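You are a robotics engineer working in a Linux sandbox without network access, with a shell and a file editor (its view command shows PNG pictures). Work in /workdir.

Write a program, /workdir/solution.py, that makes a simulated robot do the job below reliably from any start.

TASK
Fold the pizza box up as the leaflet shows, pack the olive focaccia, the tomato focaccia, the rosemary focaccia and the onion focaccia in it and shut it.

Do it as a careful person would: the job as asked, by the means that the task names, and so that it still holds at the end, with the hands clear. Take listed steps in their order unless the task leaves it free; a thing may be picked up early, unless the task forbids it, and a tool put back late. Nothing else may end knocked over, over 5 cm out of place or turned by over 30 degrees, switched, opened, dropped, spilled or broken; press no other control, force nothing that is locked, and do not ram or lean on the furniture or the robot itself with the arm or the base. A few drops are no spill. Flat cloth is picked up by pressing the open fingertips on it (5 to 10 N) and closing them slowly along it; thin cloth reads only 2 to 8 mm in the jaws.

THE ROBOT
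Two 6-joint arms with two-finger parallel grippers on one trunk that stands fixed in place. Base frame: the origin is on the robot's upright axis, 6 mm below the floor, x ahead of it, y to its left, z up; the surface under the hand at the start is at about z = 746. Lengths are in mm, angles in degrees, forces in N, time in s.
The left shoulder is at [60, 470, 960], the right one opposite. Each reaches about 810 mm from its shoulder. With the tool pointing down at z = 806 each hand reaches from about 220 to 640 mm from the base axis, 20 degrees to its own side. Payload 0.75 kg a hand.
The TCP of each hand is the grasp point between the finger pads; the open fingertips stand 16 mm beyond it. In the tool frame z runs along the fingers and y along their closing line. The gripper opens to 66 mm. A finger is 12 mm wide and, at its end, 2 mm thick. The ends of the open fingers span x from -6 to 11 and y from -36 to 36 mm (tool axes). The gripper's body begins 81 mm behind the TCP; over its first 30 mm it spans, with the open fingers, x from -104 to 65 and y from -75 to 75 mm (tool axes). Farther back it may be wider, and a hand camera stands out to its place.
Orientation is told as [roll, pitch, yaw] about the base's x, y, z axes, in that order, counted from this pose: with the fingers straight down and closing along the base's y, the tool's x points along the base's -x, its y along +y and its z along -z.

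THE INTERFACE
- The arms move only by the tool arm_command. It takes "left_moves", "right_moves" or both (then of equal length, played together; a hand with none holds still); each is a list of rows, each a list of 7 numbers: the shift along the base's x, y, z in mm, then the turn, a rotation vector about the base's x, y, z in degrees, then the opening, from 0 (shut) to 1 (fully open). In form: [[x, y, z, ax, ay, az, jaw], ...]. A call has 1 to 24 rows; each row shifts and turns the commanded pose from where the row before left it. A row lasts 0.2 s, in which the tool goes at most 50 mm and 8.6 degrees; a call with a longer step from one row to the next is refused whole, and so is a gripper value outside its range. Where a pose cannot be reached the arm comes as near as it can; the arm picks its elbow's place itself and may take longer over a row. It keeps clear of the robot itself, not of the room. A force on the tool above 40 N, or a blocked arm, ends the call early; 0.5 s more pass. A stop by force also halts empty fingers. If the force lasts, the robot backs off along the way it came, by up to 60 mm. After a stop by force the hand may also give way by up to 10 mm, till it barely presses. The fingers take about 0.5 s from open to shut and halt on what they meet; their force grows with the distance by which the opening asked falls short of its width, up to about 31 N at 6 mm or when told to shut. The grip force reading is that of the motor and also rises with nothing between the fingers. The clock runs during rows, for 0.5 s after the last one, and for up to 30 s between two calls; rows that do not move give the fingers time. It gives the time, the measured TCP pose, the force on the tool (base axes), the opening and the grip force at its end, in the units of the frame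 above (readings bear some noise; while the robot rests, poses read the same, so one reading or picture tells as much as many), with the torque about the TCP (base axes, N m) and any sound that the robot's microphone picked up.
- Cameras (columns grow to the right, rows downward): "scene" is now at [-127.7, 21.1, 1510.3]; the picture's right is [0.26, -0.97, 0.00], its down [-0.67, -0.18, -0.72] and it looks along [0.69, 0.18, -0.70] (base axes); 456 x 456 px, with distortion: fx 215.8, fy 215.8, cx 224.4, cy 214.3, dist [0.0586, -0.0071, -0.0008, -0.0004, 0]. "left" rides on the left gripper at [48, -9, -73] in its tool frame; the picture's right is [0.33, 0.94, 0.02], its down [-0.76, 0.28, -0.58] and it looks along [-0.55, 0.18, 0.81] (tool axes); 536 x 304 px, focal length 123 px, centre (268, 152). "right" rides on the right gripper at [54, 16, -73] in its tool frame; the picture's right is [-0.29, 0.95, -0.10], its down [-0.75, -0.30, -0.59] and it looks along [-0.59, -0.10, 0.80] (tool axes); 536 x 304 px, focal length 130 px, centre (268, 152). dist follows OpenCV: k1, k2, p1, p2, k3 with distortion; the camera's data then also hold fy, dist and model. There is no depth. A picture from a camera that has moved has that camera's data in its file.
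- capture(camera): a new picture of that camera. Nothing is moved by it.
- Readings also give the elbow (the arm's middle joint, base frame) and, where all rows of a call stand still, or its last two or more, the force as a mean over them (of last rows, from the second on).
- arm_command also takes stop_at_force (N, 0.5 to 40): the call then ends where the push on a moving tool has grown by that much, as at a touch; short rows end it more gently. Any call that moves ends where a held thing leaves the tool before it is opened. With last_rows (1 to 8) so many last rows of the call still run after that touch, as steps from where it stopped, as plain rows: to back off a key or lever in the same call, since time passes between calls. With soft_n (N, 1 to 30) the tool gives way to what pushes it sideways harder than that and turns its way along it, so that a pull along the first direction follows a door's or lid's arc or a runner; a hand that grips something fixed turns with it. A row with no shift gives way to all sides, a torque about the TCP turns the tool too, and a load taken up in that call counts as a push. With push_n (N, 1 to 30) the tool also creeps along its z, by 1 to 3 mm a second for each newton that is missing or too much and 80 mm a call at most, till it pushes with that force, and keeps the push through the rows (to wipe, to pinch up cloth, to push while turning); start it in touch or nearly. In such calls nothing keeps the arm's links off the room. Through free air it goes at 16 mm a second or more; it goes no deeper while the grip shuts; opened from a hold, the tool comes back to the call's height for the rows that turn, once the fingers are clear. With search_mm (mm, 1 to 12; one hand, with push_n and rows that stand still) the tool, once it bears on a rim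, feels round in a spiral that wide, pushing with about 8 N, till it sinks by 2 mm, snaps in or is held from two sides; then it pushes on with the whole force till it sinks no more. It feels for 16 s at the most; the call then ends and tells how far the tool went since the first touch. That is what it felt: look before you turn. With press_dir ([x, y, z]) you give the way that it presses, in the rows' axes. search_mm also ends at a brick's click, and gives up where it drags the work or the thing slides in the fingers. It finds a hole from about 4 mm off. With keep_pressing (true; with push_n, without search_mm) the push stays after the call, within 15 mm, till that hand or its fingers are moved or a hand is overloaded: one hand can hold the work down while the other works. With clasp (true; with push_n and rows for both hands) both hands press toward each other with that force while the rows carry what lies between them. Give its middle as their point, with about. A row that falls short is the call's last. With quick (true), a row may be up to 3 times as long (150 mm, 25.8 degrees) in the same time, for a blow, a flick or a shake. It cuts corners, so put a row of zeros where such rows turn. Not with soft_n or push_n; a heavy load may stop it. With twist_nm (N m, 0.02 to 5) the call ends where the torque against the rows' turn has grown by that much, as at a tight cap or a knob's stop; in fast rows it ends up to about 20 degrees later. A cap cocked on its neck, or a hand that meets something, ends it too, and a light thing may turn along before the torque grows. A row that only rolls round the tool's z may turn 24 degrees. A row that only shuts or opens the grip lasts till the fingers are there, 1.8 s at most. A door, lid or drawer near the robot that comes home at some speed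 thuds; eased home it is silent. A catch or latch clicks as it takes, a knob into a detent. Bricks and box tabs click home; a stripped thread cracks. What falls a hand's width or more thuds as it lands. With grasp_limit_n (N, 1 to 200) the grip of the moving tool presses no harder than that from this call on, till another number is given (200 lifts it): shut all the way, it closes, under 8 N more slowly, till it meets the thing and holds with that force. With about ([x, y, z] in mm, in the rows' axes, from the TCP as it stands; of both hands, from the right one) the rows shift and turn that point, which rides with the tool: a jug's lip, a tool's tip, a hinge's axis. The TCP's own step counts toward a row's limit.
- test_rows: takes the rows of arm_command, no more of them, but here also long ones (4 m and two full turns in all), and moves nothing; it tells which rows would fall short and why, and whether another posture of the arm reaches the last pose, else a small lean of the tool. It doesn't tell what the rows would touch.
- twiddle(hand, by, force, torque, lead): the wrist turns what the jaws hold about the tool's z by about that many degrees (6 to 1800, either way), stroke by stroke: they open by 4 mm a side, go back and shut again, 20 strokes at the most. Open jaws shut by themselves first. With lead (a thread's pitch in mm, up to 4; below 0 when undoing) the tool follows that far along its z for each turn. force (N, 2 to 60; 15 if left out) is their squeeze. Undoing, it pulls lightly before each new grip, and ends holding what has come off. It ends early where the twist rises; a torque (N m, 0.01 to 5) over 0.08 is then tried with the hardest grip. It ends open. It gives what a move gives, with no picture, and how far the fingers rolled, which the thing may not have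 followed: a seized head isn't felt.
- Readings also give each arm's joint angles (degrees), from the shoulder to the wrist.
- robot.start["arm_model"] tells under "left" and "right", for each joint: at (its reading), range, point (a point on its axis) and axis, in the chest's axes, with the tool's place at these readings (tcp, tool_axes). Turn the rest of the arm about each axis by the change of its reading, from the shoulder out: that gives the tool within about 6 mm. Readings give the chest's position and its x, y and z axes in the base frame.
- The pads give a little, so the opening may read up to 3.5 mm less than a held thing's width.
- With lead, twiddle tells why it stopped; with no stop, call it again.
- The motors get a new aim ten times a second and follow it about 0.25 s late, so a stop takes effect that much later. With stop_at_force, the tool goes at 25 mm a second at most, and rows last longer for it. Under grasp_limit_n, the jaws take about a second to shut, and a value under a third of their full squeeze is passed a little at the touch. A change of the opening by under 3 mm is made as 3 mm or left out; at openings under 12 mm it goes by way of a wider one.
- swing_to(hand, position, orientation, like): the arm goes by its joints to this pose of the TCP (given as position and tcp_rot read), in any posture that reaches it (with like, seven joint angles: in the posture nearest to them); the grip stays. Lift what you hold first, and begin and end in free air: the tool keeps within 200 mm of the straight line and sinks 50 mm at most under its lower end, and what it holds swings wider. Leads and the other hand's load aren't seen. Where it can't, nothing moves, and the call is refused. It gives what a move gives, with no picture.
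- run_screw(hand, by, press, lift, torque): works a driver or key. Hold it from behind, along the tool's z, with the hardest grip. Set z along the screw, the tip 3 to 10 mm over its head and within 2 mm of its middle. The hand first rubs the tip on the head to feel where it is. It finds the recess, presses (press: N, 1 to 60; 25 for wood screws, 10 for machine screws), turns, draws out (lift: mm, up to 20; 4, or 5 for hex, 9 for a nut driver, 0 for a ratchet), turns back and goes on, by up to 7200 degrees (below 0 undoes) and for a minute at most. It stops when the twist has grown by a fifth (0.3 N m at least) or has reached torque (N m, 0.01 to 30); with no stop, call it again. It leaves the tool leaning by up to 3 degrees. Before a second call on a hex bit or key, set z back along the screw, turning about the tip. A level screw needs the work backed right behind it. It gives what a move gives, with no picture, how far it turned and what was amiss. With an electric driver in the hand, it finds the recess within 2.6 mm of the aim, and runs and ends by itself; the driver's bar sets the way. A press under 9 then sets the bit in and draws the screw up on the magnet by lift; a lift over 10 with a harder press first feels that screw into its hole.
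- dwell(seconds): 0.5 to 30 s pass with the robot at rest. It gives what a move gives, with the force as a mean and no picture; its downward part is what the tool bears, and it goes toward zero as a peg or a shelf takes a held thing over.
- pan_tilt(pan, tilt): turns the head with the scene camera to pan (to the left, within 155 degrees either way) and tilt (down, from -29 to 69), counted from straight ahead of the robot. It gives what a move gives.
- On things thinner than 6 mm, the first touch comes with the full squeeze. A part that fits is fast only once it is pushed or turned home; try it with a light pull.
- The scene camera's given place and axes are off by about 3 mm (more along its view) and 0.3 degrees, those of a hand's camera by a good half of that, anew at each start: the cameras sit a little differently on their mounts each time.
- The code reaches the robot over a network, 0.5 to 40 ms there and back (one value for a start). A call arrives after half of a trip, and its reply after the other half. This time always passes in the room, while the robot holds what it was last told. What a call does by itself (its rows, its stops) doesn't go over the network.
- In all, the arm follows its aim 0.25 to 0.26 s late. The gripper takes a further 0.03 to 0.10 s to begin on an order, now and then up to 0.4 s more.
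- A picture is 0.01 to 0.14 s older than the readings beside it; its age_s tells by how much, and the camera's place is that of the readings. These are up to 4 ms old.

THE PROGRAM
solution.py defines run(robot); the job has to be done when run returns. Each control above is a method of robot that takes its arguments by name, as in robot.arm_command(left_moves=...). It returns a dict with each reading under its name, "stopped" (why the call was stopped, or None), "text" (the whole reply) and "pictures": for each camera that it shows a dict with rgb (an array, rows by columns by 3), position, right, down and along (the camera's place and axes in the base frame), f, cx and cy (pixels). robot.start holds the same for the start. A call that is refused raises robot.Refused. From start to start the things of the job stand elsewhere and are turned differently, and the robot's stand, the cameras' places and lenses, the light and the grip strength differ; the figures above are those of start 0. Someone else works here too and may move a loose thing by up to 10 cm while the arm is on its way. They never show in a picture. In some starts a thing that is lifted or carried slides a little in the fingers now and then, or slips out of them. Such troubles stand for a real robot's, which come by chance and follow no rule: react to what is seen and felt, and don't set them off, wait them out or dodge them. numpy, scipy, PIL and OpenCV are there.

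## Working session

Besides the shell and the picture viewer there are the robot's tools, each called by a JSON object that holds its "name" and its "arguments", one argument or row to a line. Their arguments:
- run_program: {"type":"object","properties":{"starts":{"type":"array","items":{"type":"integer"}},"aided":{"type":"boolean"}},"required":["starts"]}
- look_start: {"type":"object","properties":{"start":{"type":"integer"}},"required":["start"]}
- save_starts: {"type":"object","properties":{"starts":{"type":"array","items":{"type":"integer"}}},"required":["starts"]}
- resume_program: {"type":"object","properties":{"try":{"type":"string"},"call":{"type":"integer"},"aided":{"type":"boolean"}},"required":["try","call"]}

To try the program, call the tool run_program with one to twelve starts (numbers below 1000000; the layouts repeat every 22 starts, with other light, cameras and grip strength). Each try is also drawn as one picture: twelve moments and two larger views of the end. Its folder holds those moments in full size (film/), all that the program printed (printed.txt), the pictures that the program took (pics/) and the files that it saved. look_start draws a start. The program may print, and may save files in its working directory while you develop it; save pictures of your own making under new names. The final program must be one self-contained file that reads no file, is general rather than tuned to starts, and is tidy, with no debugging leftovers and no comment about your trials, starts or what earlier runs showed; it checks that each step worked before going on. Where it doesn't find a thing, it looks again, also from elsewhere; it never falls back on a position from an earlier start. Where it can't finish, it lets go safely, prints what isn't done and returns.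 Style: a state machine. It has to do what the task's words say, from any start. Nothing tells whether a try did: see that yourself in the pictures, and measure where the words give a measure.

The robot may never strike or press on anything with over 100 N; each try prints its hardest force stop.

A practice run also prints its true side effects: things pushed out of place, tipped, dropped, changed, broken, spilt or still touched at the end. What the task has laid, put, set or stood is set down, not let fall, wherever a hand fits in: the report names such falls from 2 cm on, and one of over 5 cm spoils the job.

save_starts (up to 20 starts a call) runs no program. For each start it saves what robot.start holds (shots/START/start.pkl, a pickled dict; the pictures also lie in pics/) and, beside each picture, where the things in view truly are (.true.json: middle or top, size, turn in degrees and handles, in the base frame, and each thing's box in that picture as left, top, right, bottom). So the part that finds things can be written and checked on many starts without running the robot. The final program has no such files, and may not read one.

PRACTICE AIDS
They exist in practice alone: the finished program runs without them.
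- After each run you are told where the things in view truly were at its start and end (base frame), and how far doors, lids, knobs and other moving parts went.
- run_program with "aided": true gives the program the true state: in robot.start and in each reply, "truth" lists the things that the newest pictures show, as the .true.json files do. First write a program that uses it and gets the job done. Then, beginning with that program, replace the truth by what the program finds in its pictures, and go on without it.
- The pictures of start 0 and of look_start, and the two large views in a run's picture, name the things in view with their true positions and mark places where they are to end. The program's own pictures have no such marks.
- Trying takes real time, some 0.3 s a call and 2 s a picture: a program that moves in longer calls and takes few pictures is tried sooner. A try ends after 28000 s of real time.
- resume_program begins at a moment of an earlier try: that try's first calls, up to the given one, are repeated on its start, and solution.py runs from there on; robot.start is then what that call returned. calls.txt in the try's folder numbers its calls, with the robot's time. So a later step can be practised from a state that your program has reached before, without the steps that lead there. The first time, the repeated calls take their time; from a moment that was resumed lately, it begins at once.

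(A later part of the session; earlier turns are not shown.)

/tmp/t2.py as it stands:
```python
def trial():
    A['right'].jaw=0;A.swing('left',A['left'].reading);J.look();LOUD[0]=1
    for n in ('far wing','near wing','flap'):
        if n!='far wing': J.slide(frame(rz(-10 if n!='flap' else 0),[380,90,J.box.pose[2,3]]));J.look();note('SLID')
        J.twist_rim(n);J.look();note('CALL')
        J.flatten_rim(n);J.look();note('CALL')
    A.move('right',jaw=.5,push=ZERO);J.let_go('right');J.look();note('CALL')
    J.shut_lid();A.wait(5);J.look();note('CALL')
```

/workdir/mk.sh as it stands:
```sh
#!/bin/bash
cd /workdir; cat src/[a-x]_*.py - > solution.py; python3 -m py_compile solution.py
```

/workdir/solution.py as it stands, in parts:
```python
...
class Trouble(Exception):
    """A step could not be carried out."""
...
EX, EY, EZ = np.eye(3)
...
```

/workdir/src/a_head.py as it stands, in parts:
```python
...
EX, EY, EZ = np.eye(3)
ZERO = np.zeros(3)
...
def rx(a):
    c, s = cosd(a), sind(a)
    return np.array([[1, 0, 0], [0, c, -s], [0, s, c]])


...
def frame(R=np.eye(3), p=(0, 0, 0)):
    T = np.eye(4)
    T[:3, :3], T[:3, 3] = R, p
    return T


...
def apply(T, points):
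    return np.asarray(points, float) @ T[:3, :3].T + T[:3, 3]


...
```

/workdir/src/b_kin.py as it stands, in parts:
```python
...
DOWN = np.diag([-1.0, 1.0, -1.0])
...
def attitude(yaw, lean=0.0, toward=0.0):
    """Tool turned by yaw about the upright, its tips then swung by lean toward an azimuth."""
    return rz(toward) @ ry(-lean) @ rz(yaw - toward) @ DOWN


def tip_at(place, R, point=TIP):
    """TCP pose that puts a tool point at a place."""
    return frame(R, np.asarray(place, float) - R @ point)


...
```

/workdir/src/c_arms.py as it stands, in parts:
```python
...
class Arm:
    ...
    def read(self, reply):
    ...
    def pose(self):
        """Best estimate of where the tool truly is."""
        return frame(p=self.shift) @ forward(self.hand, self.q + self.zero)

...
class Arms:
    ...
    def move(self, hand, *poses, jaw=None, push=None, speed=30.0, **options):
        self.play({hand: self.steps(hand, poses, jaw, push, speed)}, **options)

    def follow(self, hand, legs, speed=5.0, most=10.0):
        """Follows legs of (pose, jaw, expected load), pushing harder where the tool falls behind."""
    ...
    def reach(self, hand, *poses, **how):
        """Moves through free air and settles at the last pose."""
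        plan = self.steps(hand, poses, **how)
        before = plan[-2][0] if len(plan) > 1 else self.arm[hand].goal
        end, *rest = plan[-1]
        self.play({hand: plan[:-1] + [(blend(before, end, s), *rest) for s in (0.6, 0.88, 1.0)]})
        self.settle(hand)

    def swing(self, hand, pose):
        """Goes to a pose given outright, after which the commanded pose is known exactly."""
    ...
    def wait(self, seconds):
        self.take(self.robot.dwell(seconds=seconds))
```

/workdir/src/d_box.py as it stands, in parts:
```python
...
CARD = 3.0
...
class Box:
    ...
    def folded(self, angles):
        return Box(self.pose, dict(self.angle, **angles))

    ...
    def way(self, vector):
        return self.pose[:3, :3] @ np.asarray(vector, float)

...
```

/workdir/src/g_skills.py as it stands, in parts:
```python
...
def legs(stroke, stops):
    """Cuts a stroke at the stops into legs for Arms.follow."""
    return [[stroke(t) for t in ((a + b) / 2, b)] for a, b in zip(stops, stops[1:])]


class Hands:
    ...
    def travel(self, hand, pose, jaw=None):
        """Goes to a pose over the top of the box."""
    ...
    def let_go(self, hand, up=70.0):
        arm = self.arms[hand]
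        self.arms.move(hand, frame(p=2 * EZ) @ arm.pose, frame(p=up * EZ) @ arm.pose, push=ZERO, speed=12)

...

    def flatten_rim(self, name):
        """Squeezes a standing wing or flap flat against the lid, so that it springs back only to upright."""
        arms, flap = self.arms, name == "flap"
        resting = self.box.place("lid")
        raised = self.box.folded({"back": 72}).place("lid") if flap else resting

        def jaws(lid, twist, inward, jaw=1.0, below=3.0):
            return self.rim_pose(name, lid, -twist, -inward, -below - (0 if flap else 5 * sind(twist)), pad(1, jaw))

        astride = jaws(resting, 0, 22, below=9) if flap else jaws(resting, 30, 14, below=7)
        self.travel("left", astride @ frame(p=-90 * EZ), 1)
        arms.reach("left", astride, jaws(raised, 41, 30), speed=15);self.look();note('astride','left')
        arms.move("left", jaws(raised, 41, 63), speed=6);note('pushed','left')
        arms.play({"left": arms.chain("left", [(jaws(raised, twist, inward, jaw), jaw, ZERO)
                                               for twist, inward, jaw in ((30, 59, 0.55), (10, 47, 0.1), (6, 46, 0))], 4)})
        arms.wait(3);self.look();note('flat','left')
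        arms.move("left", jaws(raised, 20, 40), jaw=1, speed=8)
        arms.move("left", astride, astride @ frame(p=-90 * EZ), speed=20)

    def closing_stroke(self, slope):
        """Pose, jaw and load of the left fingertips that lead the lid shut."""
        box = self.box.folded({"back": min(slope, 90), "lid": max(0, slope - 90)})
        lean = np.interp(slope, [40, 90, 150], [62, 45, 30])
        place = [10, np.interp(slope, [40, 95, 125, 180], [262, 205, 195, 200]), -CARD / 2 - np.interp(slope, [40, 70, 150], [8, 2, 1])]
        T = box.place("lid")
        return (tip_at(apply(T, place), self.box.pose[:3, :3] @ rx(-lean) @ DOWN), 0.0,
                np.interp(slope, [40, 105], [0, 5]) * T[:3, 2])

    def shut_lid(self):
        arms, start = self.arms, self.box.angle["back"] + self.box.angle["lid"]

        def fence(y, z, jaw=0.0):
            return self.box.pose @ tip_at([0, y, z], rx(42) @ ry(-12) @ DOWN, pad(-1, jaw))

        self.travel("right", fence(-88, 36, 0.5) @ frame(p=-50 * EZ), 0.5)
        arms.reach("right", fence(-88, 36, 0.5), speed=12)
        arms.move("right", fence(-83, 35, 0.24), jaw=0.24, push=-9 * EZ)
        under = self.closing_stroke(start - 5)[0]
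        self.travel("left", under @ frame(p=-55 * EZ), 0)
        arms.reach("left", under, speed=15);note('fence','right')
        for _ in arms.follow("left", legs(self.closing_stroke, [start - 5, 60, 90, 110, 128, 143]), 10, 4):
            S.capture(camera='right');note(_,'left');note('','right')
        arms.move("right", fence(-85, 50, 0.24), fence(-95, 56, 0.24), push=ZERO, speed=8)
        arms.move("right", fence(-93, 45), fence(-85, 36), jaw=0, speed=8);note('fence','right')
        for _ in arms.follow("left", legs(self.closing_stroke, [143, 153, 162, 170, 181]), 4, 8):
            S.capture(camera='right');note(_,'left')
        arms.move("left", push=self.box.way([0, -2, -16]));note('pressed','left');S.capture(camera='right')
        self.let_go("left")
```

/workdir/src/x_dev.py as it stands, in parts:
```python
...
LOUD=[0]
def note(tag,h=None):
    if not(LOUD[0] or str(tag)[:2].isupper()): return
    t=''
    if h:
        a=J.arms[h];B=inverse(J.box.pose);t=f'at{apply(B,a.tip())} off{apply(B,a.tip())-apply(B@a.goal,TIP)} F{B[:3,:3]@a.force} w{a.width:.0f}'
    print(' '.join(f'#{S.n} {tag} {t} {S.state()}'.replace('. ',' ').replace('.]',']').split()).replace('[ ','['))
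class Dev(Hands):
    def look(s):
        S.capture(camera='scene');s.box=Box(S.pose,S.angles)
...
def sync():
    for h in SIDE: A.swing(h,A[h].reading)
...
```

{"name": "resume_program", "arguments": {
  "try": "052_start20",
  "call": 301,
  "aided": true
}}

```text
start 20: the program ran to its end; ended at 658 s after 105 calls; force stops 0; side effects: focaccia box front is still touched; focaccia box roll is still touched; focaccia box inner is still touched; focaccia box back is still touched; focaccia box lid is still touched; picture: runs/059_start20/film.png
truly, at the start (base frame, mm): pizza box middle [388.0, 48.0, 737.0], turned -1.0 degrees; olive focaccia middle [294.0, -323.0, 758.0], turned -96.0 degrees; pizza box inside top [388.0, 49.0, 738.0], turned -1.0 degrees; tomato focaccia middle [346.0, -236.0, 758.0], turned -102.0 degrees; rosemary focaccia middle [368.0, -342.0, 758.0], turned 90.0 degrees; onion focaccia middle [452.0, -270.0, 758.0], turned -172.0 degrees; pizza box front wall middle [386.0, -58.0, 737.0], turned to -0.0 degrees (shut 90.0, open 0.0); pizza box wall top middle [385.0, -86.0, 737.0], turned to -0.0 degrees (shut 90.0, open 0.0); pizza box left side middle [262.0, 50.0, 737.0], turned to 0.0 degrees (shut 90.0, open 0.0); pizza box left front ear middle [260.0, -57.0, 737.0], turned to -0.0 degrees (shut 90.0, open 0.0); pizza box inner wall middle [385.0, -112.0, 737.0], turned to -0.0 degrees (shut 90.0, open 0.0); pizza box back wall middle [390.0, 153.0, 737.0], turned to -0.0 degrees (shut 90.0, open 0.0); pizza box right side middle [513.0, 45.0, 737.0], turned to 0.0 degrees (shut 90.0, open 0.0); pizza box right front ear middle [511.0, -62.0, 737.0], turned to -0.0 degrees (shut 90.0, open 0.0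); serving board middle [365.0, -292.0, 742.0], turned -119.0 degrees; pizza box left back ear middle [264.0, 155.0, 737.0], turned to 0.0 degrees (shut 90.0, open 0.0)
truly, at the end (base frame, mm): pizza box middle [417.0, 59.0, 738.0], turned -7.0 degrees; olive focaccia middle [294.0, -323.0, 758.0], turned -96.0 degrees; pizza box inside top [417.0, 61.0, 740.0], turned -7.0 degrees; tomato focaccia middle [346.0, -236.0, 758.0], turned -102.0 degrees; rosemary focaccia middle [368.0, -342.0, 758.0], turned 90.0 degrees; onion focaccia middle [452.0, -270.0, 758.0], turned -172.0 degrees; pizza box wall top middle [408.0, -20.0, 785.0], turned to 87.4 degrees (shut 90.0, open 0.0); pizza box front wall middle [407.0, -22.0, 761.0], turned to 89.4 degrees (shut 90.0, open 0.0); pizza box inner wall middle [408.0, -15.0, 762.0], turned to 91.8 degrees (shut 90.0, open 0.0); pizza box back wall middle [426.0, 139.0, 764.0], turned to 91.2 degrees (shut 90.0, open 0.0); pizza box lid middle [425.0, 123.0, 863.0], turned to 9.5 degrees (shut 90.0, open 0.0); pizza box right back ear middle [501.0, 119.0, 764.0], turned to 109.2 degrees (shut 90.0, open 0.0); pizza box left back ear middle [349.0, 137.0, 764.0], turned to 109.3 degrees (shut 90.0, open 0.0); pizza box right lid wing middle [516.0, 94.0, 862.0], turned to 98.5 degrees (shut 90.0, open 0.0); pizza box left lid wing middle [329.0, 116.0, 862.0], turned to 99.5 degrees (shut 90.0, open 0.0); pizza box left side middle [316.0, 71.0, 762.0], turned to 89.0 degrees (shut 90.0, open 0.0)
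truly, parts that move: pizza box front wall turns from 90 (shut) to 0 (open) degrees: -0 at the start, -0 to 90.4 on the way, 89.4 at the end; pizza box wall top turns from 90 (shut) to 0 (open) degrees: -0 at the start, -0 to 87.4 on the way, 87.4 at the end; pizza box left side turns from 90 (shut) to 0 (open) degrees: 0 at the start, 0 to 89.1 on the way, 89 at the end; pizza box left front ear turns from 90 (shut) to 0 (open) degrees: -0 at the start, -0 to -0 on the way, -0 at the end; pizza box inner wall turns from 90 (shut) to 0 (open) degrees: -0 at the start, -0 to 96.4 on the way, 91.8 at the end; pizza box back wall turns from 90 (shut) to 0 (open) degrees: -0 at the start, -0 to 92.3 on the way, 91.2 at the end; pizza box right side turns from 90 (shut) to 0 (open) degrees: 0 at the start, 0 to 89.1 on the way, 89.1 at the end; pizza box right front ear turns from 90 (shut) to 0 (open) degrees: -0 at the start, -0 to -0 on the way, -0 at the end
 fw=76
#23 flat at[45 210 93] off[-0 2 -1] F[-3 1 1] w8 [383 94]y1 back=38 fw=172
#26 CALL [383 94]y1 back=40 fw=99
#38 CALL [384 92]y1 flap=-5 lid=-2 nw=68
#41 astride at[-89 196 111] off[-0 0 -1] F[-2 -1 1] w66 [384 92]y1 lid=-1
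#42 pushed at[-58 194 112] off[-3 -2 -0] F[-6 0 2] w66 [388 91]y-1 back=37 flap=0 lid=3 nw=89
#45 flat at[-61 207 92] off[-1 0 -2] F[-0 -0 2] w7 [386 92]y-0 flap=-1 inner=95 lid=-0 nw=172
#48 CALL [386 92]y0 back=39 nw=100
#58 CALL [387 92]y-1 back=33 flap=69 top=85
#63 astride at[1 120 191] off[-1 -0 1] F[3 -0 -2] w66 [386 92]y-0 back=70 lid=4
#64 pushed at[1 114 159] off[-0 4 0] F[-1 3 3] w66 [386 92]y-0 back=72 flap=98 lid=-2
#67 flat at[1 135 143] off[-1 2 -0] F[-0 1 0] w7 [386 92]y0 tilt2 back=67 flap=172 lid=-0
#70 CALL [386 92]y0 back=33 flap=100
#73 CALL [386 92]y0 inner=93
#82 fence at[-2 -76 42] off[-2 1 1] F[0 2 10] w17 [386 94]y0 tilt1 back=32 inner=92 top=87
#84 [1 -0 -2] at[10 165 139] off[-0 -2 3] F[0 0 -2] w0 [386 94]y0 tilt4 back=55 lid=2
#84 at[-2 -77 40] off[-2 0 0] F[0 -0 11] w17 [386 94]y0 tilt4
   !! 85 stopped in row 9 (right hand) the held thing left the tool; the commanded pose is now the measured one
#87 [2 -0 -3] at[7 81 132] off[-3 -4 3] F[0 0 -3] w0 [386 83]y-2 tilt24 back=57
#87 at[-6 -86 23] off[-6 -9 -17] F[1 -0 -1] w16 [386 83]y-2 tilt24
#89 [2 -0 -4] at[10 57 120] off[-0 -3 4] F[-3 3 2] w0 [389 82]y-3 tilt27 back=74 lid=1
#89 at[-5 -86 24] off[-5 -9 -17] F[-0 -1 0] w16 [389 82]y-3 tilt27
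#91 [1 -1 -4] at[17 49 104] off[7 5 2] F[-3 9 4] w0 [395 79]y-4 tilt22 back=90 fbe=90 nbe=90
#91 at[-1 -89 24] off[-1 -12 -17] F[1 -4 0] w16 [395 79]y-4 tilt22
#93 [1 -3 -3] at[28 47 96] off[18 18 6] F[-3 16 9] w0 [403 74]y-7 tilt19 fbe=95 nbe=95
#93 at[4 -93 23] off[4 -16 -17] F[-0 -8 3] w18 [403 74]y-7 tilt19
#95 fence at[11 -104 25] off[11 -19 -11] F[-5 -18 1] w16 [403 65]y-2 tilt19 fbe=107 nbe=107
#97 [2 -6 -5] at[29 41 90] off[19 19 9] F[-4 20 14] w0 [407 66]y-4 tilt17 fbe=114 nbe=114
#99 [1 -6 -5] at[36 44 78] off[26 27 7] F[-3 29 19] w0 [412 64]y-5 tilt12 back=92 fbe=119 nbe=120
#101 [0 -7 -4] at[40 47 66] off[30 33 4] F[-1 30 17] w0 [415 62]y-6 tilt8 fbe=139 nbe=139
#103 [-1 -7 -3] at[43 50 49] off[33 39 -1] F[-0 31 14] w0 [417 59]y-7 tilt1 fbe=152 lid=8 nbe=152
   !! 104 stopped in row 1 (left hand) the arm was blocked; the commanded pose is now the measured one
#105 TROUBLE stopped in row 1 (left hand): the arm was blocked; the commanded pose is now the measured [417 59]y-7 tilt1 fbe=109 lid=10 nbe=109
```

```bash
cd /workdir && python3 - <<'E'
s=open('src/g_skills.py').read()
a=s.index('    def closing_stroke')
s=s[:a]+'''    def closing_stroke(self, slope):
        """Pose, jaw and load of the left fingertips that lead the lid shut."""
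        box = self.box.folded({"back": min(slope, 90), "lid": max(0, slope - 90)})
        lean = np.interp(slope, [40, 90, 150], [62, 45, 30])
        place = [-25, np.interp(slope, [40, 95, 125, 180], [262, 215, 198, 200]), -CARD / 2 - np.interp(slope, [40, 70, 150], [8, 2, 1])]
        T = box.place("lid")
        return (tip_at(apply(T, place), self.box.pose[:3, :3] @ rx(-lean) @ DOWN), 0.0,
                np.interp(slope, [40, 105], [0, 4]) * T[:3, 2])

    def shut_lid(self):
        arms, start = self.arms, self.box.angle["back"] + self.box.angle["lid"]

        def fence(*place):
            return self.box.pose @ tip_at(place, attitude(-90, 42, 90))

        self.travel("right", fence(-101.5, -41, 85), 0.4)
        arms.reach("right", fence(-101.5, -41, 42), speed=12)
        arms.move("right", fence(-101.5, -41, 38))
        arms.move("right", jaw=0)
        arms.move("right", push=-12 * EZ)
        under = self.closing_stroke(start - 5)[0]
        self.travel("left", under @ frame(p=-55 * EZ), 0)
        arms.reach("left", under, speed=15);note('fence','right')
        for _ in arms.follow("left", legs(self.closing_stroke, [start - 5, 60, 90, 110, 128, 143]), 10, 4):
            S.capture(camera='right');note(_,'left')
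            if np.linalg.norm(arms['left'].force)>15: return
        arms.move("right", jaw=0.3, push=ZERO)
        arms.move("right", fence(-101.5, -80, 66), fence(-90, -105, 66), fence(-20, -105, 40), fence(-20, -91, 34), jaw=1, speed=15);note('fence','right')
        for _ in arms.follow("left", legs(self.closing_stroke, [143, 153, 162, 170, 181]), 4, 8):
            S.capture(camera='right');note(_,'left')
        arms.move("left", push=self.box.way([0, -2, -16]));note('pressed','left');S.capture(camera='right')
        self.let_go("left")
'''
open('src/g_skills.py','w').write(s)
E
./mk.sh <<'E'

def trial():
    sync();J.look();LOUD[0]=1
    J.shut_lid();A.wait(5);J.look();note('CALL')
E
```

```text
(no output)
```

{"name": "resume_program", "arguments": {
  "try": "059_start20",
  "call": 374,
  "aided": true
}}

```text
start 20: the program ran to its end; ended at 672 s after 39 calls; force stops 0; side effects: focaccia box front is still touched; focaccia box lid is still touched; picture: runs/060_start20/film.png
truly, at the start (base frame, mm): pizza box middle [388.0, 48.0, 737.0], turned -1.0 degrees; olive focaccia middle [294.0, -323.0, 758.0], turned -96.0 degrees; pizza box inside top [388.0, 49.0, 738.0], turned -1.0 degrees; tomato focaccia middle [346.0, -236.0, 758.0], turned -102.0 degrees; rosemary focaccia middle [368.0, -342.0, 758.0], turned 90.0 degrees; onion focaccia middle [452.0, -270.0, 758.0], turned -172.0 degrees; pizza box front wall middle [386.0, -58.0, 737.0], turned to -0.0 degrees (shut 90.0, open 0.0); pizza box wall top middle [385.0, -86.0, 737.0], turned to -0.0 degrees (shut 90.0, open 0.0); pizza box left side middle [262.0, 50.0, 737.0], turned to 0.0 degrees (shut 90.0, open 0.0); pizza box left front ear middle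 [260.0, -57.0, 737.0], turned to -0.0 degrees (shut 90.0, open 0.0); pizza box inner wall middle [385.0, -112.0, 737.0], turned to -0.0 degrees (shut 90.0, open 0.0); pizza box back wall middle [390.0, 153.0, 737.0], turned to -0.0 degrees (shut 90.0, open 0.0); pizza box right side middle [513.0, 45.0, 737.0], turned to 0.0 degrees (shut 90.0, open 0.0); pizza box right front ear middle [511.0, -62.0, 737.0], turned to -0.0 degrees (shut 90.0, open 0.0); serving board middle [365.0, -292.0, 742.0], turned -119.0 degrees; pizza box left back ear middle [264.0, 155.0, 737.0], turned to 0.0 degrees (shut 90.0, open 0.0)
truly, at the end (base frame, mm): pizza box middle [385.0, 90.0, 737.0], turned 0.0 degrees; olive focaccia middle [294.0, -323.0, 758.0], turned -96.0 degrees; pizza box inside top [385.0, 92.0, 738.0], turned 0.0 degrees; tomato focaccia middle [346.0, -236.0, 758.0], turned -102.0 degrees; rosemary focaccia middle [368.0, -342.0, 758.0], turned 90.0 degrees; onion focaccia middle [452.0, -270.0, 758.0], turned -172.0 degrees; pizza box wall top middle [385.0, 12.0, 785.0], turned to 88.9 degrees (shut 90.0, open 0.0); pizza box front wall middle [385.0, 8.0, 761.0], turned to 89.4 degrees (shut 90.0, open 0.0); pizza box inner wall middle [385.0, 15.0, 761.0], turned to 90.2 degrees (shut 90.0, open 0.0); pizza box lid middle [385.0, 123.0, 835.0], turned to 59.6 degrees (shut 90.0, open 0.0); pizza box lid flap middle [385.0, 55.0, 868.0], turned to 99.0 degrees (shut 90.0, open 0.0); pizza box left lid wing middle [291.0, 109.0, 823.0], turned to 99.5 degrees (shut 90.0, open 0.0); pizza box back wall middle [385.0, 176.0, 761.0], turned to 79.2 degrees (shut 90.0, open 0.0); pizza box right lid wing middle [480.0, 109.0, 823.0], turned to 98.4 degrees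 (shut 90.0, open 0.0); pizza box left back ear middle [310.0, 169.0, 761.0], turned to 88.8 degrees (shut 90.0, open 0.0); pizza box left side middle [284.0, 90.0, 761.0], turned to 89.5 degrees (shut 90.0, open 0.0)
truly, parts that move: pizza box front wall turns from 90 (shut) to 0 (open) degrees: -0 at the start, -0 to 90.4 on the way, 89.4 at the end; pizza box wall top turns from 90 (shut) to 0 (open) degrees: -0 at the start, -0 to 88.9 on the way, 88.9 at the end; pizza box left side turns from 90 (shut) to 0 (open) degrees: 0 at the start, 0 to 89.5 on the way, 89.5 at the end; pizza box left front ear turns from 90 (shut) to 0 (open) degrees: -0 at the start, -0 to -0 on the way, -0 at the end; pizza box inner wall turns from 90 (shut) to 0 (open) degrees: -0 at the start, -0 to 96.4 on the way, 90.2 at the end; pizza box back wall turns from 90 (shut) to 0 (open) degrees: -0 at the start, -0 to 90.5 on the way, 79.2 at the end; pizza box right side turns from 90 (shut) to 0 (open) degrees: 0 at the start, 0 to 89.1 on the way, 89.1 at the end; pizza box right front ear turns from 90 (shut) to 0 (open) degrees: -0 at the start, -0 to -0 on the way, -0 at the end
#14 fence at[-101 -40 38] off[0 1 -0] F[1 -1 14] w2 [386 92]y0 back=33 fs=89 fw=98 flap=100 front=89 inner=93 nbe=89 ns=89 nw=100 top=86
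#16 [2 -1 -3] at[-26 168 143] off[-1 -0 4] F[-1 2 -2] w0 [386 92]y0 back=59 lid=2
#18 [1 0 -2] at[-27 83 137] off[-2 -2 -1] F[-3 2 1] w0 [386 92]y0 back=88 lid=6
#20 [2 -1 -2] at[-25 59 121] off[0 1 -0] F[-2 4 1] w0 [386 92]y0 back=90 lid=18 nbe=90
#22 [2 -1 -2] at[-25 41 104] off[-0 -1 0] F[-2 3 2] w0 [386 92]y0 lid=37
#24 [2 -1 -3] at[-25 29 92] off[-0 1 -0] F[-2 4 3] w0 [386 92]y0 lid=51
#26 fence at[-20 -92 32] off[0 -1 -2] F[-2 -4 2] w66 [386 90]y0 inner=90 top=89
#28 [-0 1 1] at[-26 21 81] off[-1 -0 -1] F[-1 3 2] w0 [386 90]y0 lid=61
#30 [1 -1 -0] at[-26 17 73] off[-1 0 1] F[-2 3 3] w0 [386 90]y0 lid=68
#32 [1 -0 1] at[-26 13 61] off[-1 -0 -1] F[-2 4 2] w0 [386 90]y0 lid=78
#34 [1 -1 0] at[-26 11 49] off[-1 0 -1] F[-2 2 2] w0 [386 90]y0 fbe=90 lid=89
#35 pressed at[-26 11 44] off[-1 -0 -5] F[3 0 9] w0 [386 90]y0 lid=92
#39 CALL [385 90]y0 back=79 lid=60 nbe=89
```

```bash
cd /workdir && python3 - <<'E'
s=open('src/g_skills.py').read()
s=s.replace('def flatten_rim(self, name):','def flatten_rim(self, name, least=0.0):')
s=s.replace("((30, 59, 0.55), (10, 47, 0.1), (6, 46, 0))","((30, 59, 0.55), (10, 47, max(least, 0.1)), (6, 46, least))")
a=s.index('        for _ in arms.follow("left", legs(self.closing_stroke, [143')
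s=s[:a]+'''        for _ in arms.follow("left", legs(self.closing_stroke, [143, 153, 162]), 4, 4):
            S.capture(camera='right');note(_,'left')
        arms.move("right", fence(-20, -100, 40), fence(-20, -100, 62), fence(-20, -75, 62), speed=5);S.capture(camera='right');note('tuck','right')
        for _ in arms.follow("left", legs(self.closing_stroke, [162, 170]), 4, 8):
            S.capture(camera='right');note(_,'left')
        arms.move("right", fence(-20, -100, 62), fence(-20, -100, 40), fence(-20, -91, 34), speed=10)
        for _ in arms.follow("left", legs(self.closing_stroke, [170, 176, 181]), 4, 8):
            S.capture(camera='right');note(_,'left')
        arms.move("left", push=self.box.way([0, -2, -16]));note('pressed','left');S.capture(camera='right')
        self.let_go("left")
'''
open('src/g_skills.py','w').write(s)
E
./mk.sh <<'E'

def trial():
    A['right'].jaw=0;A.swing('left',A['left'].reading);J.look();LOUD[0]=1
    J.flatten_rim('flap',0.28);J.look();note('CALL')
    A.move('right',jaw=.5,push=ZERO);J.let_go('right');J.look();note('CALL')
    J.shut_lid();A.wait(5);J.look();note('CALL')
E
```

```text
(no output)
```

{"name": "resume_program", "arguments": {
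  "try": "059_start20",
  "call": 359,
  "aided": true
}}

```text
start 20: the program ran to its end; ended at 676 s after 57 calls; force stops 0; side effects: focaccia box front is still touched; focaccia box lid is still touched; picture: runs/061_start20/film.png
truly, at the start (base frame, mm): pizza box middle [388.0, 48.0, 737.0], turned -1.0 degrees; olive focaccia middle [294.0, -323.0, 758.0], turned -96.0 degrees; pizza box inside top [388.0, 49.0, 738.0], turned -1.0 degrees; tomato focaccia middle [346.0, -236.0, 758.0], turned -102.0 degrees; rosemary focaccia middle [368.0, -342.0, 758.0], turned 90.0 degrees; onion focaccia middle [452.0, -270.0, 758.0], turned -172.0 degrees; pizza box front wall middle [386.0, -58.0, 737.0], turned to -0.0 degrees (shut 90.0, open 0.0); pizza box wall top middle [385.0, -86.0, 737.0], turned to -0.0 degrees (shut 90.0, open 0.0); pizza box left side middle [262.0, 50.0, 737.0], turned to 0.0 degrees (shut 90.0, open 0.0); pizza box left front ear middle [260.0, -57.0, 737.0], turned to -0.0 degrees (shut 90.0, open 0.0); pizza box inner wall middle [385.0, -112.0, 737.0], turned to -0.0 degrees (shut 90.0, open 0.0); pizza box back wall middle [390.0, 153.0, 737.0], turned to -0.0 degrees (shut 90.0, open 0.0); pizza box right side middle [513.0, 45.0, 737.0], turned to 0.0 degrees (shut 90.0, open 0.0); pizza box right front ear middle [511.0, -62.0, 737.0], turned to -0.0 degrees (shut 90.0, open 0.0); serving board middle [365.0, -292.0, 742.0], turned -119.0 degrees; pizza box left back ear middle [264.0, 155.0, 737.0], turned to 0.0 degrees (shut 90.0, open 0.0)
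truly, at the end (base frame, mm): pizza box middle [386.0, 88.0, 737.0], turned 0.0 degrees; olive focaccia middle [294.0, -323.0, 758.0], turned -96.0 degrees; pizza box inside top [386.0, 89.0, 738.0], turned 0.0 degrees; tomato focaccia middle [346.0, -236.0, 758.0], turned -102.0 degrees; rosemary focaccia middle [368.0, -342.0, 758.0], turned 90.0 degrees; onion focaccia middle [452.0, -270.0, 758.0], turned -172.0 degrees; pizza box wall top middle [386.0, 9.0, 785.0], turned to 89.1 degrees (shut 90.0, open 0.0); pizza box front wall middle [386.0, 6.0, 761.0], turned to 89.4 degrees (shut 90.0, open 0.0); pizza box inner wall middle [386.0, 13.0, 761.0], turned to 90.0 degrees (shut 90.0, open 0.0); pizza box lid middle [386.0, 120.0, 834.0], turned to 59.6 degrees (shut 90.0, open 0.0); pizza box lid flap middle [386.0, 50.0, 869.0], turned to 90.8 degrees (shut 90.0, open 0.0); pizza box left lid wing middle [292.0, 106.0, 823.0], turned to 99.5 degrees (shut 90.0, open 0.0); pizza box back wall middle [386.0, 174.0, 761.0], turned to 79.3 degrees (shut 90.0, open 0.0); pizza box right lid wing middle [480.0, 106.0, 823.0], turned to 98.4 degrees (shut 90.0, open 0.0); pizza box left side middle [284.0, 87.0, 761.0], turned to 89.4 degrees (shut 90.0, open 0.0); pizza box left back ear middle [311.0, 166.0, 761.0], turned to 88.8 degrees (shut 90.0, open 0.0)
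truly, parts that move: pizza box front wall turns from 90 (shut) to 0 (open) degrees: -0 at the start, -0 to 90.2 on the way, 89.4 at the end; pizza box wall top turns from 90 (shut) to 0 (open) degrees: -0 at the start, -0 to 89.1 on the way, 89.1 at the end; pizza box left side turns from 90 (shut) to 0 (open) degrees: 0 at the start, 0 to 89.4 on the way, 89.4 at the end; pizza box left front ear turns from 90 (shut) to 0 (open) degrees: -0 at the start, -0 to -0 on the way, -0 at the end; pizza box inner wall turns from 90 (shut) to 0 (open) degrees: -0 at the start, -0 to 96.4 on the way, 90 at the end; pizza box back wall turns from 90 (shut) to 0 (open) degrees: -0 at the start, -0 to 90.5 on the way, 79.3 at the end; pizza box right side turns from 90 (shut) to 0 (open) degrees: 0 at the start, 0 to 89.1 on the way, 89.1 at the end; pizza box right front ear turns from 90 (shut) to 0 (open) degrees: -0 at the start, -0 to -0 on the way, -0 at the end
#7 astride at[2 120 190] off[0 -0 0] F[1 1 -2] w66 [386 92]y-0 back=70 fbe=88 fs=89 fw=98 flap=69 front=90 inner=95 lid=4 nbe=89 ns=89 nw=100 top=85
#8 pushed at[1 113 156] off[-0 2 -3] F[-1 3 4] w66 [386 92]y0 back=72 flap=102 lid=-1
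#11 flat at[1 125 146] off[-1 1 -2] F[-2 2 -1] w18 [386 92]y0 tilt1 back=68 flap=158 lid=3
#14 CALL [386 92]y0 back=33 flap=91 lid=0
#17 CALL [386 92]y0 inner=93
#27 fence at[-101 -41 37] off[1 0 -1] F[-2 -0 13] w2 [387 92]y0
#29 [-0 1 -0] at[-26 166 139] off[-1 -2 1] F[-0 1 -2] w0 [387 92]y0 back=59 lid=2
#31 [-1 3 1] at[-27 82 138] off[-2 -3 -0] F[-3 3 -0] w0 [387 92]y0 back=88 lid=6
#33 [-1 3 2] at[-25 58 120] off[-0 -0 -1] F[-1 4 1] w0 [387 92]y0 back=90 lid=20 nbe=90
#35 [-1 3 1] at[-25 42 105] off[0 -0 1] F[-2 3 3] w0 [387 92]y0 lid=36
#37 [-1 3 2] at[-25 28 90] off[0 -0 -1] F[-2 1 2] w0 [387 92]y0 lid=52
#39 fence at[-21 -93 32] off[-1 -2 -2] F[-2 -2 2] w66 [388 90]y1 inner=90 top=89
#41 [-0 1 1] at[-26 21 81] off[-1 -0 -1] F[-1 3 2] w0 [387 89]y0 lid=60
#43 [-0 1 1] at[-26 16 71] off[-1 0 -1] F[-1 3 3] w0 [387 89]y1 lid=69
#45 tuck at[-20 -79 57] off[-0 -4 -5] F[-2 -5 -0] w66 [387 89]y1 flap=100
#47 [-0 0 1] at[-27 13 61] off[-2 0 -2] F[-2 4 3] w0 [386 89]y0 flap=104 lid=79
#50 [-0 1 1] at[-27 12 54] off[-2 -0 -2] F[-1 1 2] w0 [386 89]y0 fbe=90 flap=94 lid=85
#52 [-0 1 3] at[-26 11 48] off[-1 -0 -2] F[-2 2 3] w0 [387 89]y0 flap=91 lid=90
#53 pressed at[-27 10 45] off[-2 -1 -5] F[1 2 9] w0 [386 89]y0 lid=92
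#57 CALL [386 88]y0 back=79 lid=60 nbe=89
```

```bash
cd /workdir && python3 - <<'E'
s=open('src/g_skills.py').read()
s=s.replace("fence(-20, -100, 40), fence(-20, -100, 62), fence(-20, -75, 62)","fence(-20, -105, 40), fence(-20, -105, 70), fence(-20, -71, 68)")
s=s.replace("[143, 153, 162]","[143, 160]").replace("[162, 170]","[160, 170]")
s=s.replace('''S.capture(camera='right')
        self.let_go("left")
''','''S.capture(camera='right')
        arms.wait(5)
        self.let_go("left", 110)
''')
open('src/g_skills.py','w').write(s)
E
./mk.sh <<'E'

def trial():
    A['right'].jaw=0;A.swing('left',A['left'].reading);J.look();LOUD[0]=1
    A.move('right',jaw=.5,push=ZERO);J.let_go('right');J.look();note('CALL')
    J.shut_lid();J.look();note('CALL');J.let_go('right')
    for i in range(3): A.wait(10);J.look();note('CALL')
E
```

```text
(no output)
```

{"name": "resume_program", "arguments": {
  "try": "059_start20",
  "call": 359,
  "aided": true
}}

```text
start 20: the program ran to its end; ended at 666 s after 35 calls; force stops 0; side effects: focaccia box lid is still touched; focaccia box left side is still touched; focaccia box roll is still touched; focaccia box flap is still touched; picture: runs/062_start20/film.png
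truly, at the start (base frame, mm): pizza box middle [388.0, 48.0, 737.0], turned -1.0 degrees; olive focaccia middle [294.0, -323.0, 758.0], turned -96.0 degrees; pizza box inside top [388.0, 49.0, 738.0], turned -1.0 degrees; tomato focaccia middle [346.0, -236.0, 758.0], turned -102.0 degrees; rosemary focaccia middle [368.0, -342.0, 758.0], turned 90.0 degrees; onion focaccia middle [452.0, -270.0, 758.0], turned -172.0 degrees; pizza box front wall middle [386.0, -58.0, 737.0], turned to -0.0 degrees (shut 90.0, open 0.0); pizza box wall top middle [385.0, -86.0, 737.0], turned to -0.0 degrees (shut 90.0, open 0.0); pizza box left side middle [262.0, 50.0, 737.0], turned to 0.0 degrees (shut 90.0, open 0.0); pizza box left front ear middle [260.0, -57.0, 737.0], turned to -0.0 degrees (shut 90.0, open 0.0); pizza box inner wall middle [385.0, -112.0, 737.0], turned to -0.0 degrees (shut 90.0, open 0.0); pizza box back wall middle [390.0, 153.0, 737.0], turned to -0.0 degrees (shut 90.0, open 0.0); pizza box right side middle [513.0, 45.0, 737.0], turned to 0.0 degrees (shut 90.0, open 0.0); pizza box right front ear middle [511.0, -62.0, 737.0], turned to -0.0 degrees (shut 90.0, open 0.0); serving board middle [365.0, -292.0, 742.0], turned -119.0 degrees; pizza box left back ear middle [264.0, 155.0, 737.0], turned to 0.0 degrees (shut 90.0, open 0.0)
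truly, at the end (base frame, mm): pizza box middle [384.0, 70.0, 760.0], turned -2.0 degrees; olive focaccia middle [294.0, -323.0, 758.0], turned -96.0 degrees; tomato focaccia middle [346.0, -236.0, 758.0], turned -102.0 degrees; rosemary focaccia middle [368.0, -342.0, 758.0], turned 90.0 degrees; onion focaccia middle [452.0, -270.0, 758.0], turned -172.0 degrees; pizza box lid middle [396.0, 95.0, 844.0], turned to 58.4 degrees (shut 90.0, open 0.0); pizza box left side middle [286.0, 76.0, 797.0], turned to 88.9 degrees (shut 90.0, open 0.0); pizza box left lid wing middle [301.0, 85.0, 845.0], turned to 99.5 degrees (shut 90.0, open 0.0); pizza box back wall middle [389.0, 153.0, 774.0], turned to 90.2 degrees (shut 90.0, open 0.0); pizza box left back ear middle [315.0, 153.0, 785.0], turned to 89.7 degrees (shut 90.0, open 0.0); pizza box wall top middle [389.0, -3.0, 816.0], turned to 87.1 degrees (shut 90.0, open 0.0); pizza box inner wall middle [386.0, -2.0, 793.0], turned to 92.0 degrees (shut 90.0, open 0.0); pizza box lid flap middle [399.0, 17.0, 883.0], turned to 63.3 degrees (shut 90.0, open 0.0); pizza box right back ear middle [463.0, 147.0, 765.0], turned to 89.7 degrees (shut 90.0, open 0.0); pizza box right lid wing middle [488.0, 78.0, 820.0], turned to 98.4 degrees (shut 90.0, open 0.0); pizza box right side middle [488.0, 69.0, 770.0], turned to 89.0 degrees (shut 90.0, open 0.0)
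truly, parts that move: pizza box front wall turns from 90 (shut) to 0 (open) degrees: -0 at the start, -0 to 89.5 on the way, 89.3 at the end; pizza box wall top turns from 90 (shut) to 0 (open) degrees: -0 at the start, -0 to 87.1 on the way, 87.1 at the end; pizza box left side turns from 90 (shut) to 0 (open) degrees: 0 at the start, 0 to 89.2 on the way, 88.9 at the end; pizza box left front ear turns from 90 (shut) to 0 (open) degrees: -0 at the start, -0 to -0 on the way, -0 at the end; pizza box inner wall turns from 90 (shut) to 0 (open) degrees: -0 at the start, -0 to 95.2 on the way, 92 at the end; pizza box back wall turns from 90 (shut) to 0 (open) degrees: -0 at the start, -0 to 90.5 on the way, 90.2 at the end; pizza box right side turns from 90 (shut) to 0 (open) degrees: 0 at the start, 0 to 89 on the way, 89 at the end; pizza box right front ear turns from 90 (shut) to 0 (open) degrees: -0 at the start, -0 to -0 on the way, -0 at the end
#6 CALL [387 92]y-1 back=33 fs=89 fw=98 flap=69 front=89 inner=94 nbe=89 ns=89 nw=100 top=86
#17 fence at[-101 -39 37] off[0 2 -1] F[-1 -0 13] w2 [387 93]y-0
#19 [1 -1 -2] at[-26 167 140] off[-1 -1 2] F[-1 1 -2] w0 [387 93]y-0 back=59 lid=2
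#21 [3 -2 -3] at[-28 84 138] off[-3 -1 -0] F[-3 4 0] w0 [387 92]y-0 back=87 lid=6
#23 [3 -2 -2] at[-27 59 121] off[-2 1 -1] F[-2 3 0] w0 [387 92]y-0 back=90 lid=19 nbe=90
#25 [2 -0 -1] at[-25 39 104] off[-0 -2 1] F[-2 3 3] w0 [388 92]y-0 lid=38
#27 [2 -2 -3] at[-21 31 98] off[4 3 6] F[-9 13 17] w0 [391 89]y-1 flap=67 lid=44
#28 CALL [391 89]y-1 fbe=90
#31 CALL [384 70]y-2 tilt10 flap=64 inner=92 lid=58 top=87
#33 CALL [384 70]y-2 tilt10
#35 CALL [384 70]y-2 tilt10
```

```bash
cd /workdir && python3 - <<'E'
s=open('src/g_skills.py').read()
s=s.replace("attitude(-90, 42, 90)","attitude(-90, 55, 90)").replace("fence(-101.5, -41, 42)","fence(-101.5, -43, 47)").replace("fence(-101.5, -41, 38)","fence(-101.5, -43, 44)")
s=s.replace("110, 128, 143]","110, 124, 136]").replace("[143, 160]","[136, 148, 160]").replace("fence(-101.5, -80, 66), fence(-90, -105, 66)","fence(-101.5, -80, 62), fence(-90, -105, 62)")
open('src/g_skills.py','w').write(s)
E
sed -n '/^def trial/,$p' solution.py > /tmp/t2.py; (echo; cat /tmp/t2.py) | ./mk.sh
```

```text
(no output)
```

{"name": "resume_program", "arguments": {
  "try": "059_start20",
  "call": 359,
  "aided": true
}}

```text
start 20: the program ran to its end; ended at 692 s after 55 calls; force stops 0; side effects: focaccia box lid is still touched; picture: runs/063_start20/film.png
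truly, at the start (base frame, mm): pizza box middle [388.0, 48.0, 737.0], turned -1.0 degrees; olive focaccia middle [294.0, -323.0, 758.0], turned -96.0 degrees; pizza box inside top [388.0, 49.0, 738.0], turned -1.0 degrees; tomato focaccia middle [346.0, -236.0, 758.0], turned -102.0 degrees; rosemary focaccia middle [368.0, -342.0, 758.0], turned 90.0 degrees; onion focaccia middle [452.0, -270.0, 758.0], turned -172.0 degrees; pizza box front wall middle [386.0, -58.0, 737.0], turned to -0.0 degrees (shut 90.0, open 0.0); pizza box wall top middle [385.0, -86.0, 737.0], turned to -0.0 degrees (shut 90.0, open 0.0); pizza box left side middle [262.0, 50.0, 737.0], turned to 0.0 degrees (shut 90.0, open 0.0); pizza box left front ear middle [260.0, -57.0, 737.0], turned to -0.0 degrees (shut 90.0, open 0.0); pizza box inner wall middle [385.0, -112.0, 737.0], turned to -0.0 degrees (shut 90.0, open 0.0); pizza box back wall middle [390.0, 153.0, 737.0], turned to -0.0 degrees (shut 90.0, open 0.0); pizza box right side middle [513.0, 45.0, 737.0], turned to 0.0 degrees (shut 90.0, open 0.0); pizza box right front ear middle [511.0, -62.0, 737.0], turned to -0.0 degrees (shut 90.0, open 0.0); serving board middle [365.0, -292.0, 742.0], turned -119.0 degrees; pizza box left back ear middle [264.0, 155.0, 737.0], turned to 0.0 degrees (shut 90.0, open 0.0)
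truly, at the end (base frame, mm): pizza box middle [395.0, 85.0, 737.0], turned -1.0 degrees; olive focaccia middle [294.0, -325.0, 758.0], turned -96.0 degrees; pizza box inside top [395.0, 87.0, 738.0], turned -1.0 degrees; tomato focaccia middle [346.0, -238.0, 758.0], turned -102.0 degrees; rosemary focaccia middle [368.0, -345.0, 758.0], turned 90.0 degrees; onion focaccia middle [452.0, -273.0, 758.0], turned -172.0 degrees; pizza box lid flap middle [395.0, 80.0, 908.0], turned to 55.2 degrees (shut 90.0, open 0.0); pizza box wall top middle [394.0, 6.0, 785.0], turned to 91.6 degrees (shut 90.0, open 0.0); pizza box front wall middle [394.0, 3.0, 761.0], turned to 89.4 degrees (shut 90.0, open 0.0); pizza box lid middle [396.0, 142.0, 844.0], turned to 57.3 degrees (shut 90.0, open 0.0); pizza box inner wall middle [394.0, 10.0, 761.0], turned to 87.5 degrees (shut 90.0, open 0.0); pizza box left lid wing middle [302.0, 127.0, 837.0], turned to 99.5 degrees (shut 90.0, open 0.0); pizza box left side middle [294.0, 87.0, 761.0], turned to 89.7 degrees (shut 90.0, open 0.0); pizza box right lid wing middle [490.0, 124.0, 837.0], turned to 98.4 degrees (shut 90.0, open 0.0); pizza box left back ear middle [322.0, 165.0, 761.0], turned to 89.0 degrees (shut 90.0, open 0.0); pizza box back wall middle [397.0, 176.0, 759.0], turned to 66.8 degrees (shut 90.0, open 0.0)
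truly, parts that move: pizza box front wall turns from 90 (shut) to 0 (open) degrees: -0 at the start, -0 to 89.5 on the way, 89.4 at the end; pizza box wall top turns from 90 (shut) to 0 (open) degrees: -0 at the start, -0 to 91.6 on the way, 91.6 at the end; pizza box left side turns from 90 (shut) to 0 (open) degrees: 0 at the start, 0 to 89.9 on the way, 89.7 at the end; pizza box left front ear turns from 90 (shut) to 0 (open) degrees: -0 at the start, -0 to -0 on the way, -0 at the end; pizza box inner wall turns from 90 (shut) to 0 (open) degrees: -0 at the start, -0 to 95.2 on the way, 87.5 at the end; pizza box back wall turns from 90 (shut) to 0 (open) degrees: -0 at the start, -0 to 90.5 on the way, 66.8 at the end; pizza box right side turns from 90 (shut) to 0 (open) degrees: 0 at the start, 0 to 89.4 on the way, 89.4 at the end; pizza box right front ear turns from 90 (shut) to 0 (open) degrees: -0 at the start, -0 to -0 on the way, -0 at the end
#6 CALL [386 92]y-0 back=33 fs=89 fw=98 flap=69 front=89 inner=94 nbe=89 ns=89 nw=100 top=86
#18 fence at[-99 -40 46] off[2 3 2] F[-1 -2 16] w2 [389 91]y-1
#20 [-1 0 -0] at[-23 168 140] off[2 -0 1] F[-2 1 -2] w0 [389 91]y-1 back=59 lid=2
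#22 [1 -0 -1] at[-29 83 137] off[-4 -2 -0] F[-2 2 -1] w0 [389 91]y-1 back=87 lid=6
#24 [-1 2 2] at[-23 57 119] off[2 -1 -2] F[-2 4 2] w0 [389 91]y-1 back=90 lid=20 nbe=90
#26 [-2 3 2] at[-24 44 108] off[1 -2 1] F[-2 4 3] w0 [389 91]y-1 lid=33
#28 [-2 3 2] at[-25 34 98] off[0 0 -0] F[-2 3 3] w0 [389 91]y-1 lid=44
#30 fence at[-21 -94 31] off[-1 -3 -3] F[-3 -5 5] w66 [391 87]y0 inner=88 lid=42 top=92
#32 [-0 1 1] at[-26 24 86] off[-1 -0 -1] F[-2 3 3] w0 [391 87]y0 lid=54
#34 [-1 1 2] at[-26 17 73] off[-1 -0 -1] F[-2 1 3] w0 [391 87]y0 lid=67
#36 tuck at[-21 -80 58] off[-1 -9 -10] F[-4 -6 -1] w66 [392 86]y0 flap=87
#38 [2 -3 -7] at[-22 11 72] off[3 -2 10] F[-5 9 19] w0 [395 81]y-0 flap=91
#41 [0 -0 -3] at[-23 10 60] off[2 -2 5] F[-2 7 12] w0 [394 85]y-1 fbe=90 flap=56 lid=78
#43 [2 -3 -7] at[-22 9 60] off[3 -2 10] F[-7 13 23] w0 [395 84]y-1
#44 pressed at[-22 9 60] off[3 -2 10] F[-5 11 30] w0 [395 84]y-1 flap=54 lid=80
#48 CALL [395 85]y-1 back=67 lid=57 nbe=89
#51 CALL [395 85]y-1
#53 CALL [395 85]y-1
#55 CALL [395 85]y-1
```

```bash
cd /workdir && python3 - <<'E'
s=open('src/g_skills.py').read()
a=s.index('    def shut_lid')
s=s[:a]+'''    def shut_lid(self):
        arms, start = self.arms, self.box.angle["back"] + self.box.angle["lid"]

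        def fence(x, y, z, lean=42):
            return self.box.pose @ tip_at([x, y, z], attitude(-90, lean, 90))

        def lead(slopes, speed):
            for _ in arms.follow("left", legs(self.closing_stroke, slopes), speed, 4):
                S.capture(camera='right');note(_,'left')
                if np.linalg.norm(arms['left'].force)>15: raise Trouble('jam')

        self.travel("right", fence(-101.5, -43, 85, 52), 0.4)
        arms.reach("right", fence(-101.5, -43, 46, 52), speed=12)
        arms.move("right", fence(-101.5, -43, 43, 52))
        arms.move("right", jaw=0)
        arms.move("right", push=-12 * EZ)
        under = self.closing_stroke(start - 5)[0]
        self.travel("left", under @ frame(p=-55 * EZ), 0)
        arms.reach("left", under, speed=15);note('fence','right')
        lead([start - 5, 60, 90, 110, 124, 136], 10)
        arms.move("right", jaw=0.3, push=ZERO)
        arms.move("right", fence(-101.5, -80, 62, 52), fence(-90, -108, 62, 52), fence(-20, -105, 40), fence(-20, -93, 36), jaw=1, speed=15);note('fence','right')
        lead([136, 148, 162], 5)
        arms.reach("right", fence(-20, -108, 44), fence(-20, -108, 74), fence(-20, -98, 73), speed=8)
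        for _ in arms.follow("right", [[(fence(-20, y, z), 1.0, self.box.way(load * EY))] for y, z, load in ((-84, 68, 3), (-70, 62, 6), (-70, 62, 6))], 3, 6):
            S.capture(camera='right');note(_,'right')
        lead([162, 170], 4)
        arms.move("right", fence(-20, -100, 62), fence(-20, -100, 40), fence(-20, -92, 36), push=ZERO, speed=10)
        lead([170, 176, 181], 4)
        arms.move("left", push=self.box.way([0, -3, -16]));note('pressed','left');S.capture(camera='right')
        arms.wait(5)
        self.let_go("left", 110)
'''
open('src/g_skills.py','w').write(s)
E
sed -n '/^def trial/,$p' solution.py > /tmp/t2.py; (echo; cat /tmp/t2.py) | ./mk.sh
```

```text
(no output)
```

{"name": "resume_program", "arguments": {
  "try": "059_start20",
  "call": 359,
  "aided": true
}}

```text
start 20: the program ran to its end; ended at 649 s after 46 calls; force stops 0; side effects: focaccia box lid is still touched; focaccia box flap is still touched; picture: runs/064_start20/film.png
truly, at the start (base frame, mm): pizza box middle [388.0, 48.0, 737.0], turned -1.0 degrees; olive focaccia middle [294.0, -323.0, 758.0], turned -96.0 degrees; pizza box inside top [388.0, 49.0, 738.0], turned -1.0 degrees; tomato focaccia middle [346.0, -236.0, 758.0], turned -102.0 degrees; rosemary focaccia middle [368.0, -342.0, 758.0], turned 90.0 degrees; onion focaccia middle [452.0, -270.0, 758.0], turned -172.0 degrees; pizza box front wall middle [386.0, -58.0, 737.0], turned to -0.0 degrees (shut 90.0, open 0.0); pizza box wall top middle [385.0, -86.0, 737.0], turned to -0.0 degrees (shut 90.0, open 0.0); pizza box left side middle [262.0, 50.0, 737.0], turned to 0.0 degrees (shut 90.0, open 0.0); pizza box left front ear middle [260.0, -57.0, 737.0], turned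 to -0.0 degrees (shut 90.0, open 0.0); pizza box inner wall middle [385.0, -112.0, 737.0], turned to -0.0 degrees (shut 90.0, open 0.0); pizza box back wall middle [390.0, 153.0, 737.0], turned to -0.0 degrees (shut 90.0, open 0.0); pizza box right side middle [513.0, 45.0, 737.0], turned to 0.0 degrees (shut 90.0, open 0.0); pizza box right front ear middle [511.0, -62.0, 737.0], turned to -0.0 degrees (shut 90.0, open 0.0); serving board middle [365.0, -292.0, 742.0], turned -119.0 degrees; pizza box left back ear middle [264.0, 155.0, 737.0], turned to 0.0 degrees (shut 90.0, open 0.0)
truly, at the end (base frame, mm): pizza box middle [391.0, 107.0, 737.0], turned -1.0 degrees; olive focaccia middle [294.0, -323.0, 758.0], turned -96.0 degrees; pizza box inside top [391.0, 108.0, 738.0], turned -1.0 degrees; tomato focaccia middle [346.0, -236.0, 758.0], turned -102.0 degrees; rosemary focaccia middle [368.0, -342.0, 758.0], turned 90.0 degrees; onion focaccia middle [452.0, -270.0, 758.0], turned -172.0 degrees; pizza box lid flap middle [390.0, 33.0, 806.0], turned to 84.2 degrees (shut 90.0, open 0.0); pizza box lid middle [391.0, 114.0, 804.0], turned to 74.6 degrees (shut 90.0, open 0.0); pizza box wall top middle [390.0, 28.0, 785.0], turned to 90.4 degrees (shut 90.0, open 0.0); pizza box front wall middle [390.0, 25.0, 761.0], turned to 89.4 degrees (shut 90.0, open 0.0); pizza box inner wall middle [390.0, 32.0, 761.0], turned to 88.8 degrees (shut 90.0, open 0.0); pizza box left lid wing middle [297.0, 107.0, 788.0], turned to 99.5 degrees (shut 90.0, open 0.0); pizza box left side middle [289.0, 108.0, 761.0], turned to 89.8 degrees (shut 90.0, open 0.0); pizza box back wall middle [392.0, 188.0, 761.0], turned to 90.5 degrees (shut 90.0, open 0.0); pizza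 box right lid wing middle [485.0, 105.0, 788.0], turned to 98.4 degrees (shut 90.0, open 0.0); pizza box right back ear middle [466.0, 184.0, 761.0], turned to 90.1 degrees (shut 90.0, open 0.0)
truly, parts that move: pizza box front wall turns from 90 (shut) to 0 (open) degrees: -0 at the start, -0 to 89.5 on the way, 89.4 at the end; pizza box wall top turns from 90 (shut) to 0 (open) degrees: -0 at the start, -0 to 90.4 on the way, 90.4 at the end; pizza box left side turns from 90 (shut) to 0 (open) degrees: 0 at the start, 0 to 89.8 on the way, 89.8 at the end; pizza box left front ear turns from 90 (shut) to 0 (open) degrees: -0 at the start, -0 to -0 on the way, -0 at the end; pizza box inner wall turns from 90 (shut) to 0 (open) degrees: -0 at the start, -0 to 95.2 on the way, 88.8 at the end; pizza box back wall turns from 90 (shut) to 0 (open) degrees: -0 at the start, -0 to 90.5 on the way, 90.5 at the end; pizza box right side turns from 90 (shut) to 0 (open) degrees: 0 at the start, 0 to 89 on the way, 89 at the end; pizza box right front ear turns from 90 (shut) to 0 (open) degrees: -0 at the start, -0 to -0 on the way, -0 at the end
#6 CALL [387 92]y-1 back=33 fs=89 fw=98 flap=69 front=89 inner=94 nbe=89 ns=89 nw=100 top=86
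#18 fence at[-101 -41 44] off[1 2 1] F[0 0 14] w2 [388 91]y-1
#20 [1 -0 -1] at[-25 167 140] off[-0 -1 1] F[-0 1 -2] w0 [388 91]y-1 back=59 lid=2
#22 [3 -2 -2] at[-30 84 137] off[-5 -1 -1] F[-2 2 -0] w0 [388 91]y-1 back=87 lid=6
#24 [1 1 0] at[-24 57 120] off[1 -1 -1] F[-2 4 2] w0 [388 91]y-1 back=90 lid=20 nbe=90
#26 [-0 2 1] at[-24 44 108] off[1 -1 1] F[-2 3 3] w0 [388 91]y-1 lid=33
#28 [-1 2 2] at[-25 35 97] off[0 1 -1] F[-2 3 3] w0 [388 91]y-1 lid=44
#30 fence at[-19 -96 35] off[1 -3 -1] F[-3 -4 2] w66 [391 87]y0 inner=89 lid=42 top=90
#32 [1 -1 -0] at[-26 25 86] off[-1 1 -1] F[-1 3 2] w0 [391 87]y0 lid=53
#34 [1 -1 0] at[-26 17 71] off[-1 1 -1] F[-1 2 4] w0 [391 87]y0 lid=69
#39 [0 -0 -1] at[-23 -81 70] off[-3 3 2] F[-2 -4 2] w66 [390 91]y-1 flap=86 lid=72
#41 [0 -2 -1] at[-23 -65 66] off[-3 5 4] F[-3 -9 4] w66 [390 107]y-1 back=89 flap=82 lid=76
#43 [-0 -4 -1] at[-23 -65 65] off[-3 5 3] F[-2 -7 3] w66 [390 107]y-1
#45 [2 -2 -3] at[-26 13 70] off[-1 -0 7] F[-7 13 20] w0 [391 107]y-1 back=90 flap=84 lid=75
#46 TROUBLE jam [391 107]y-1 fbe=90
```

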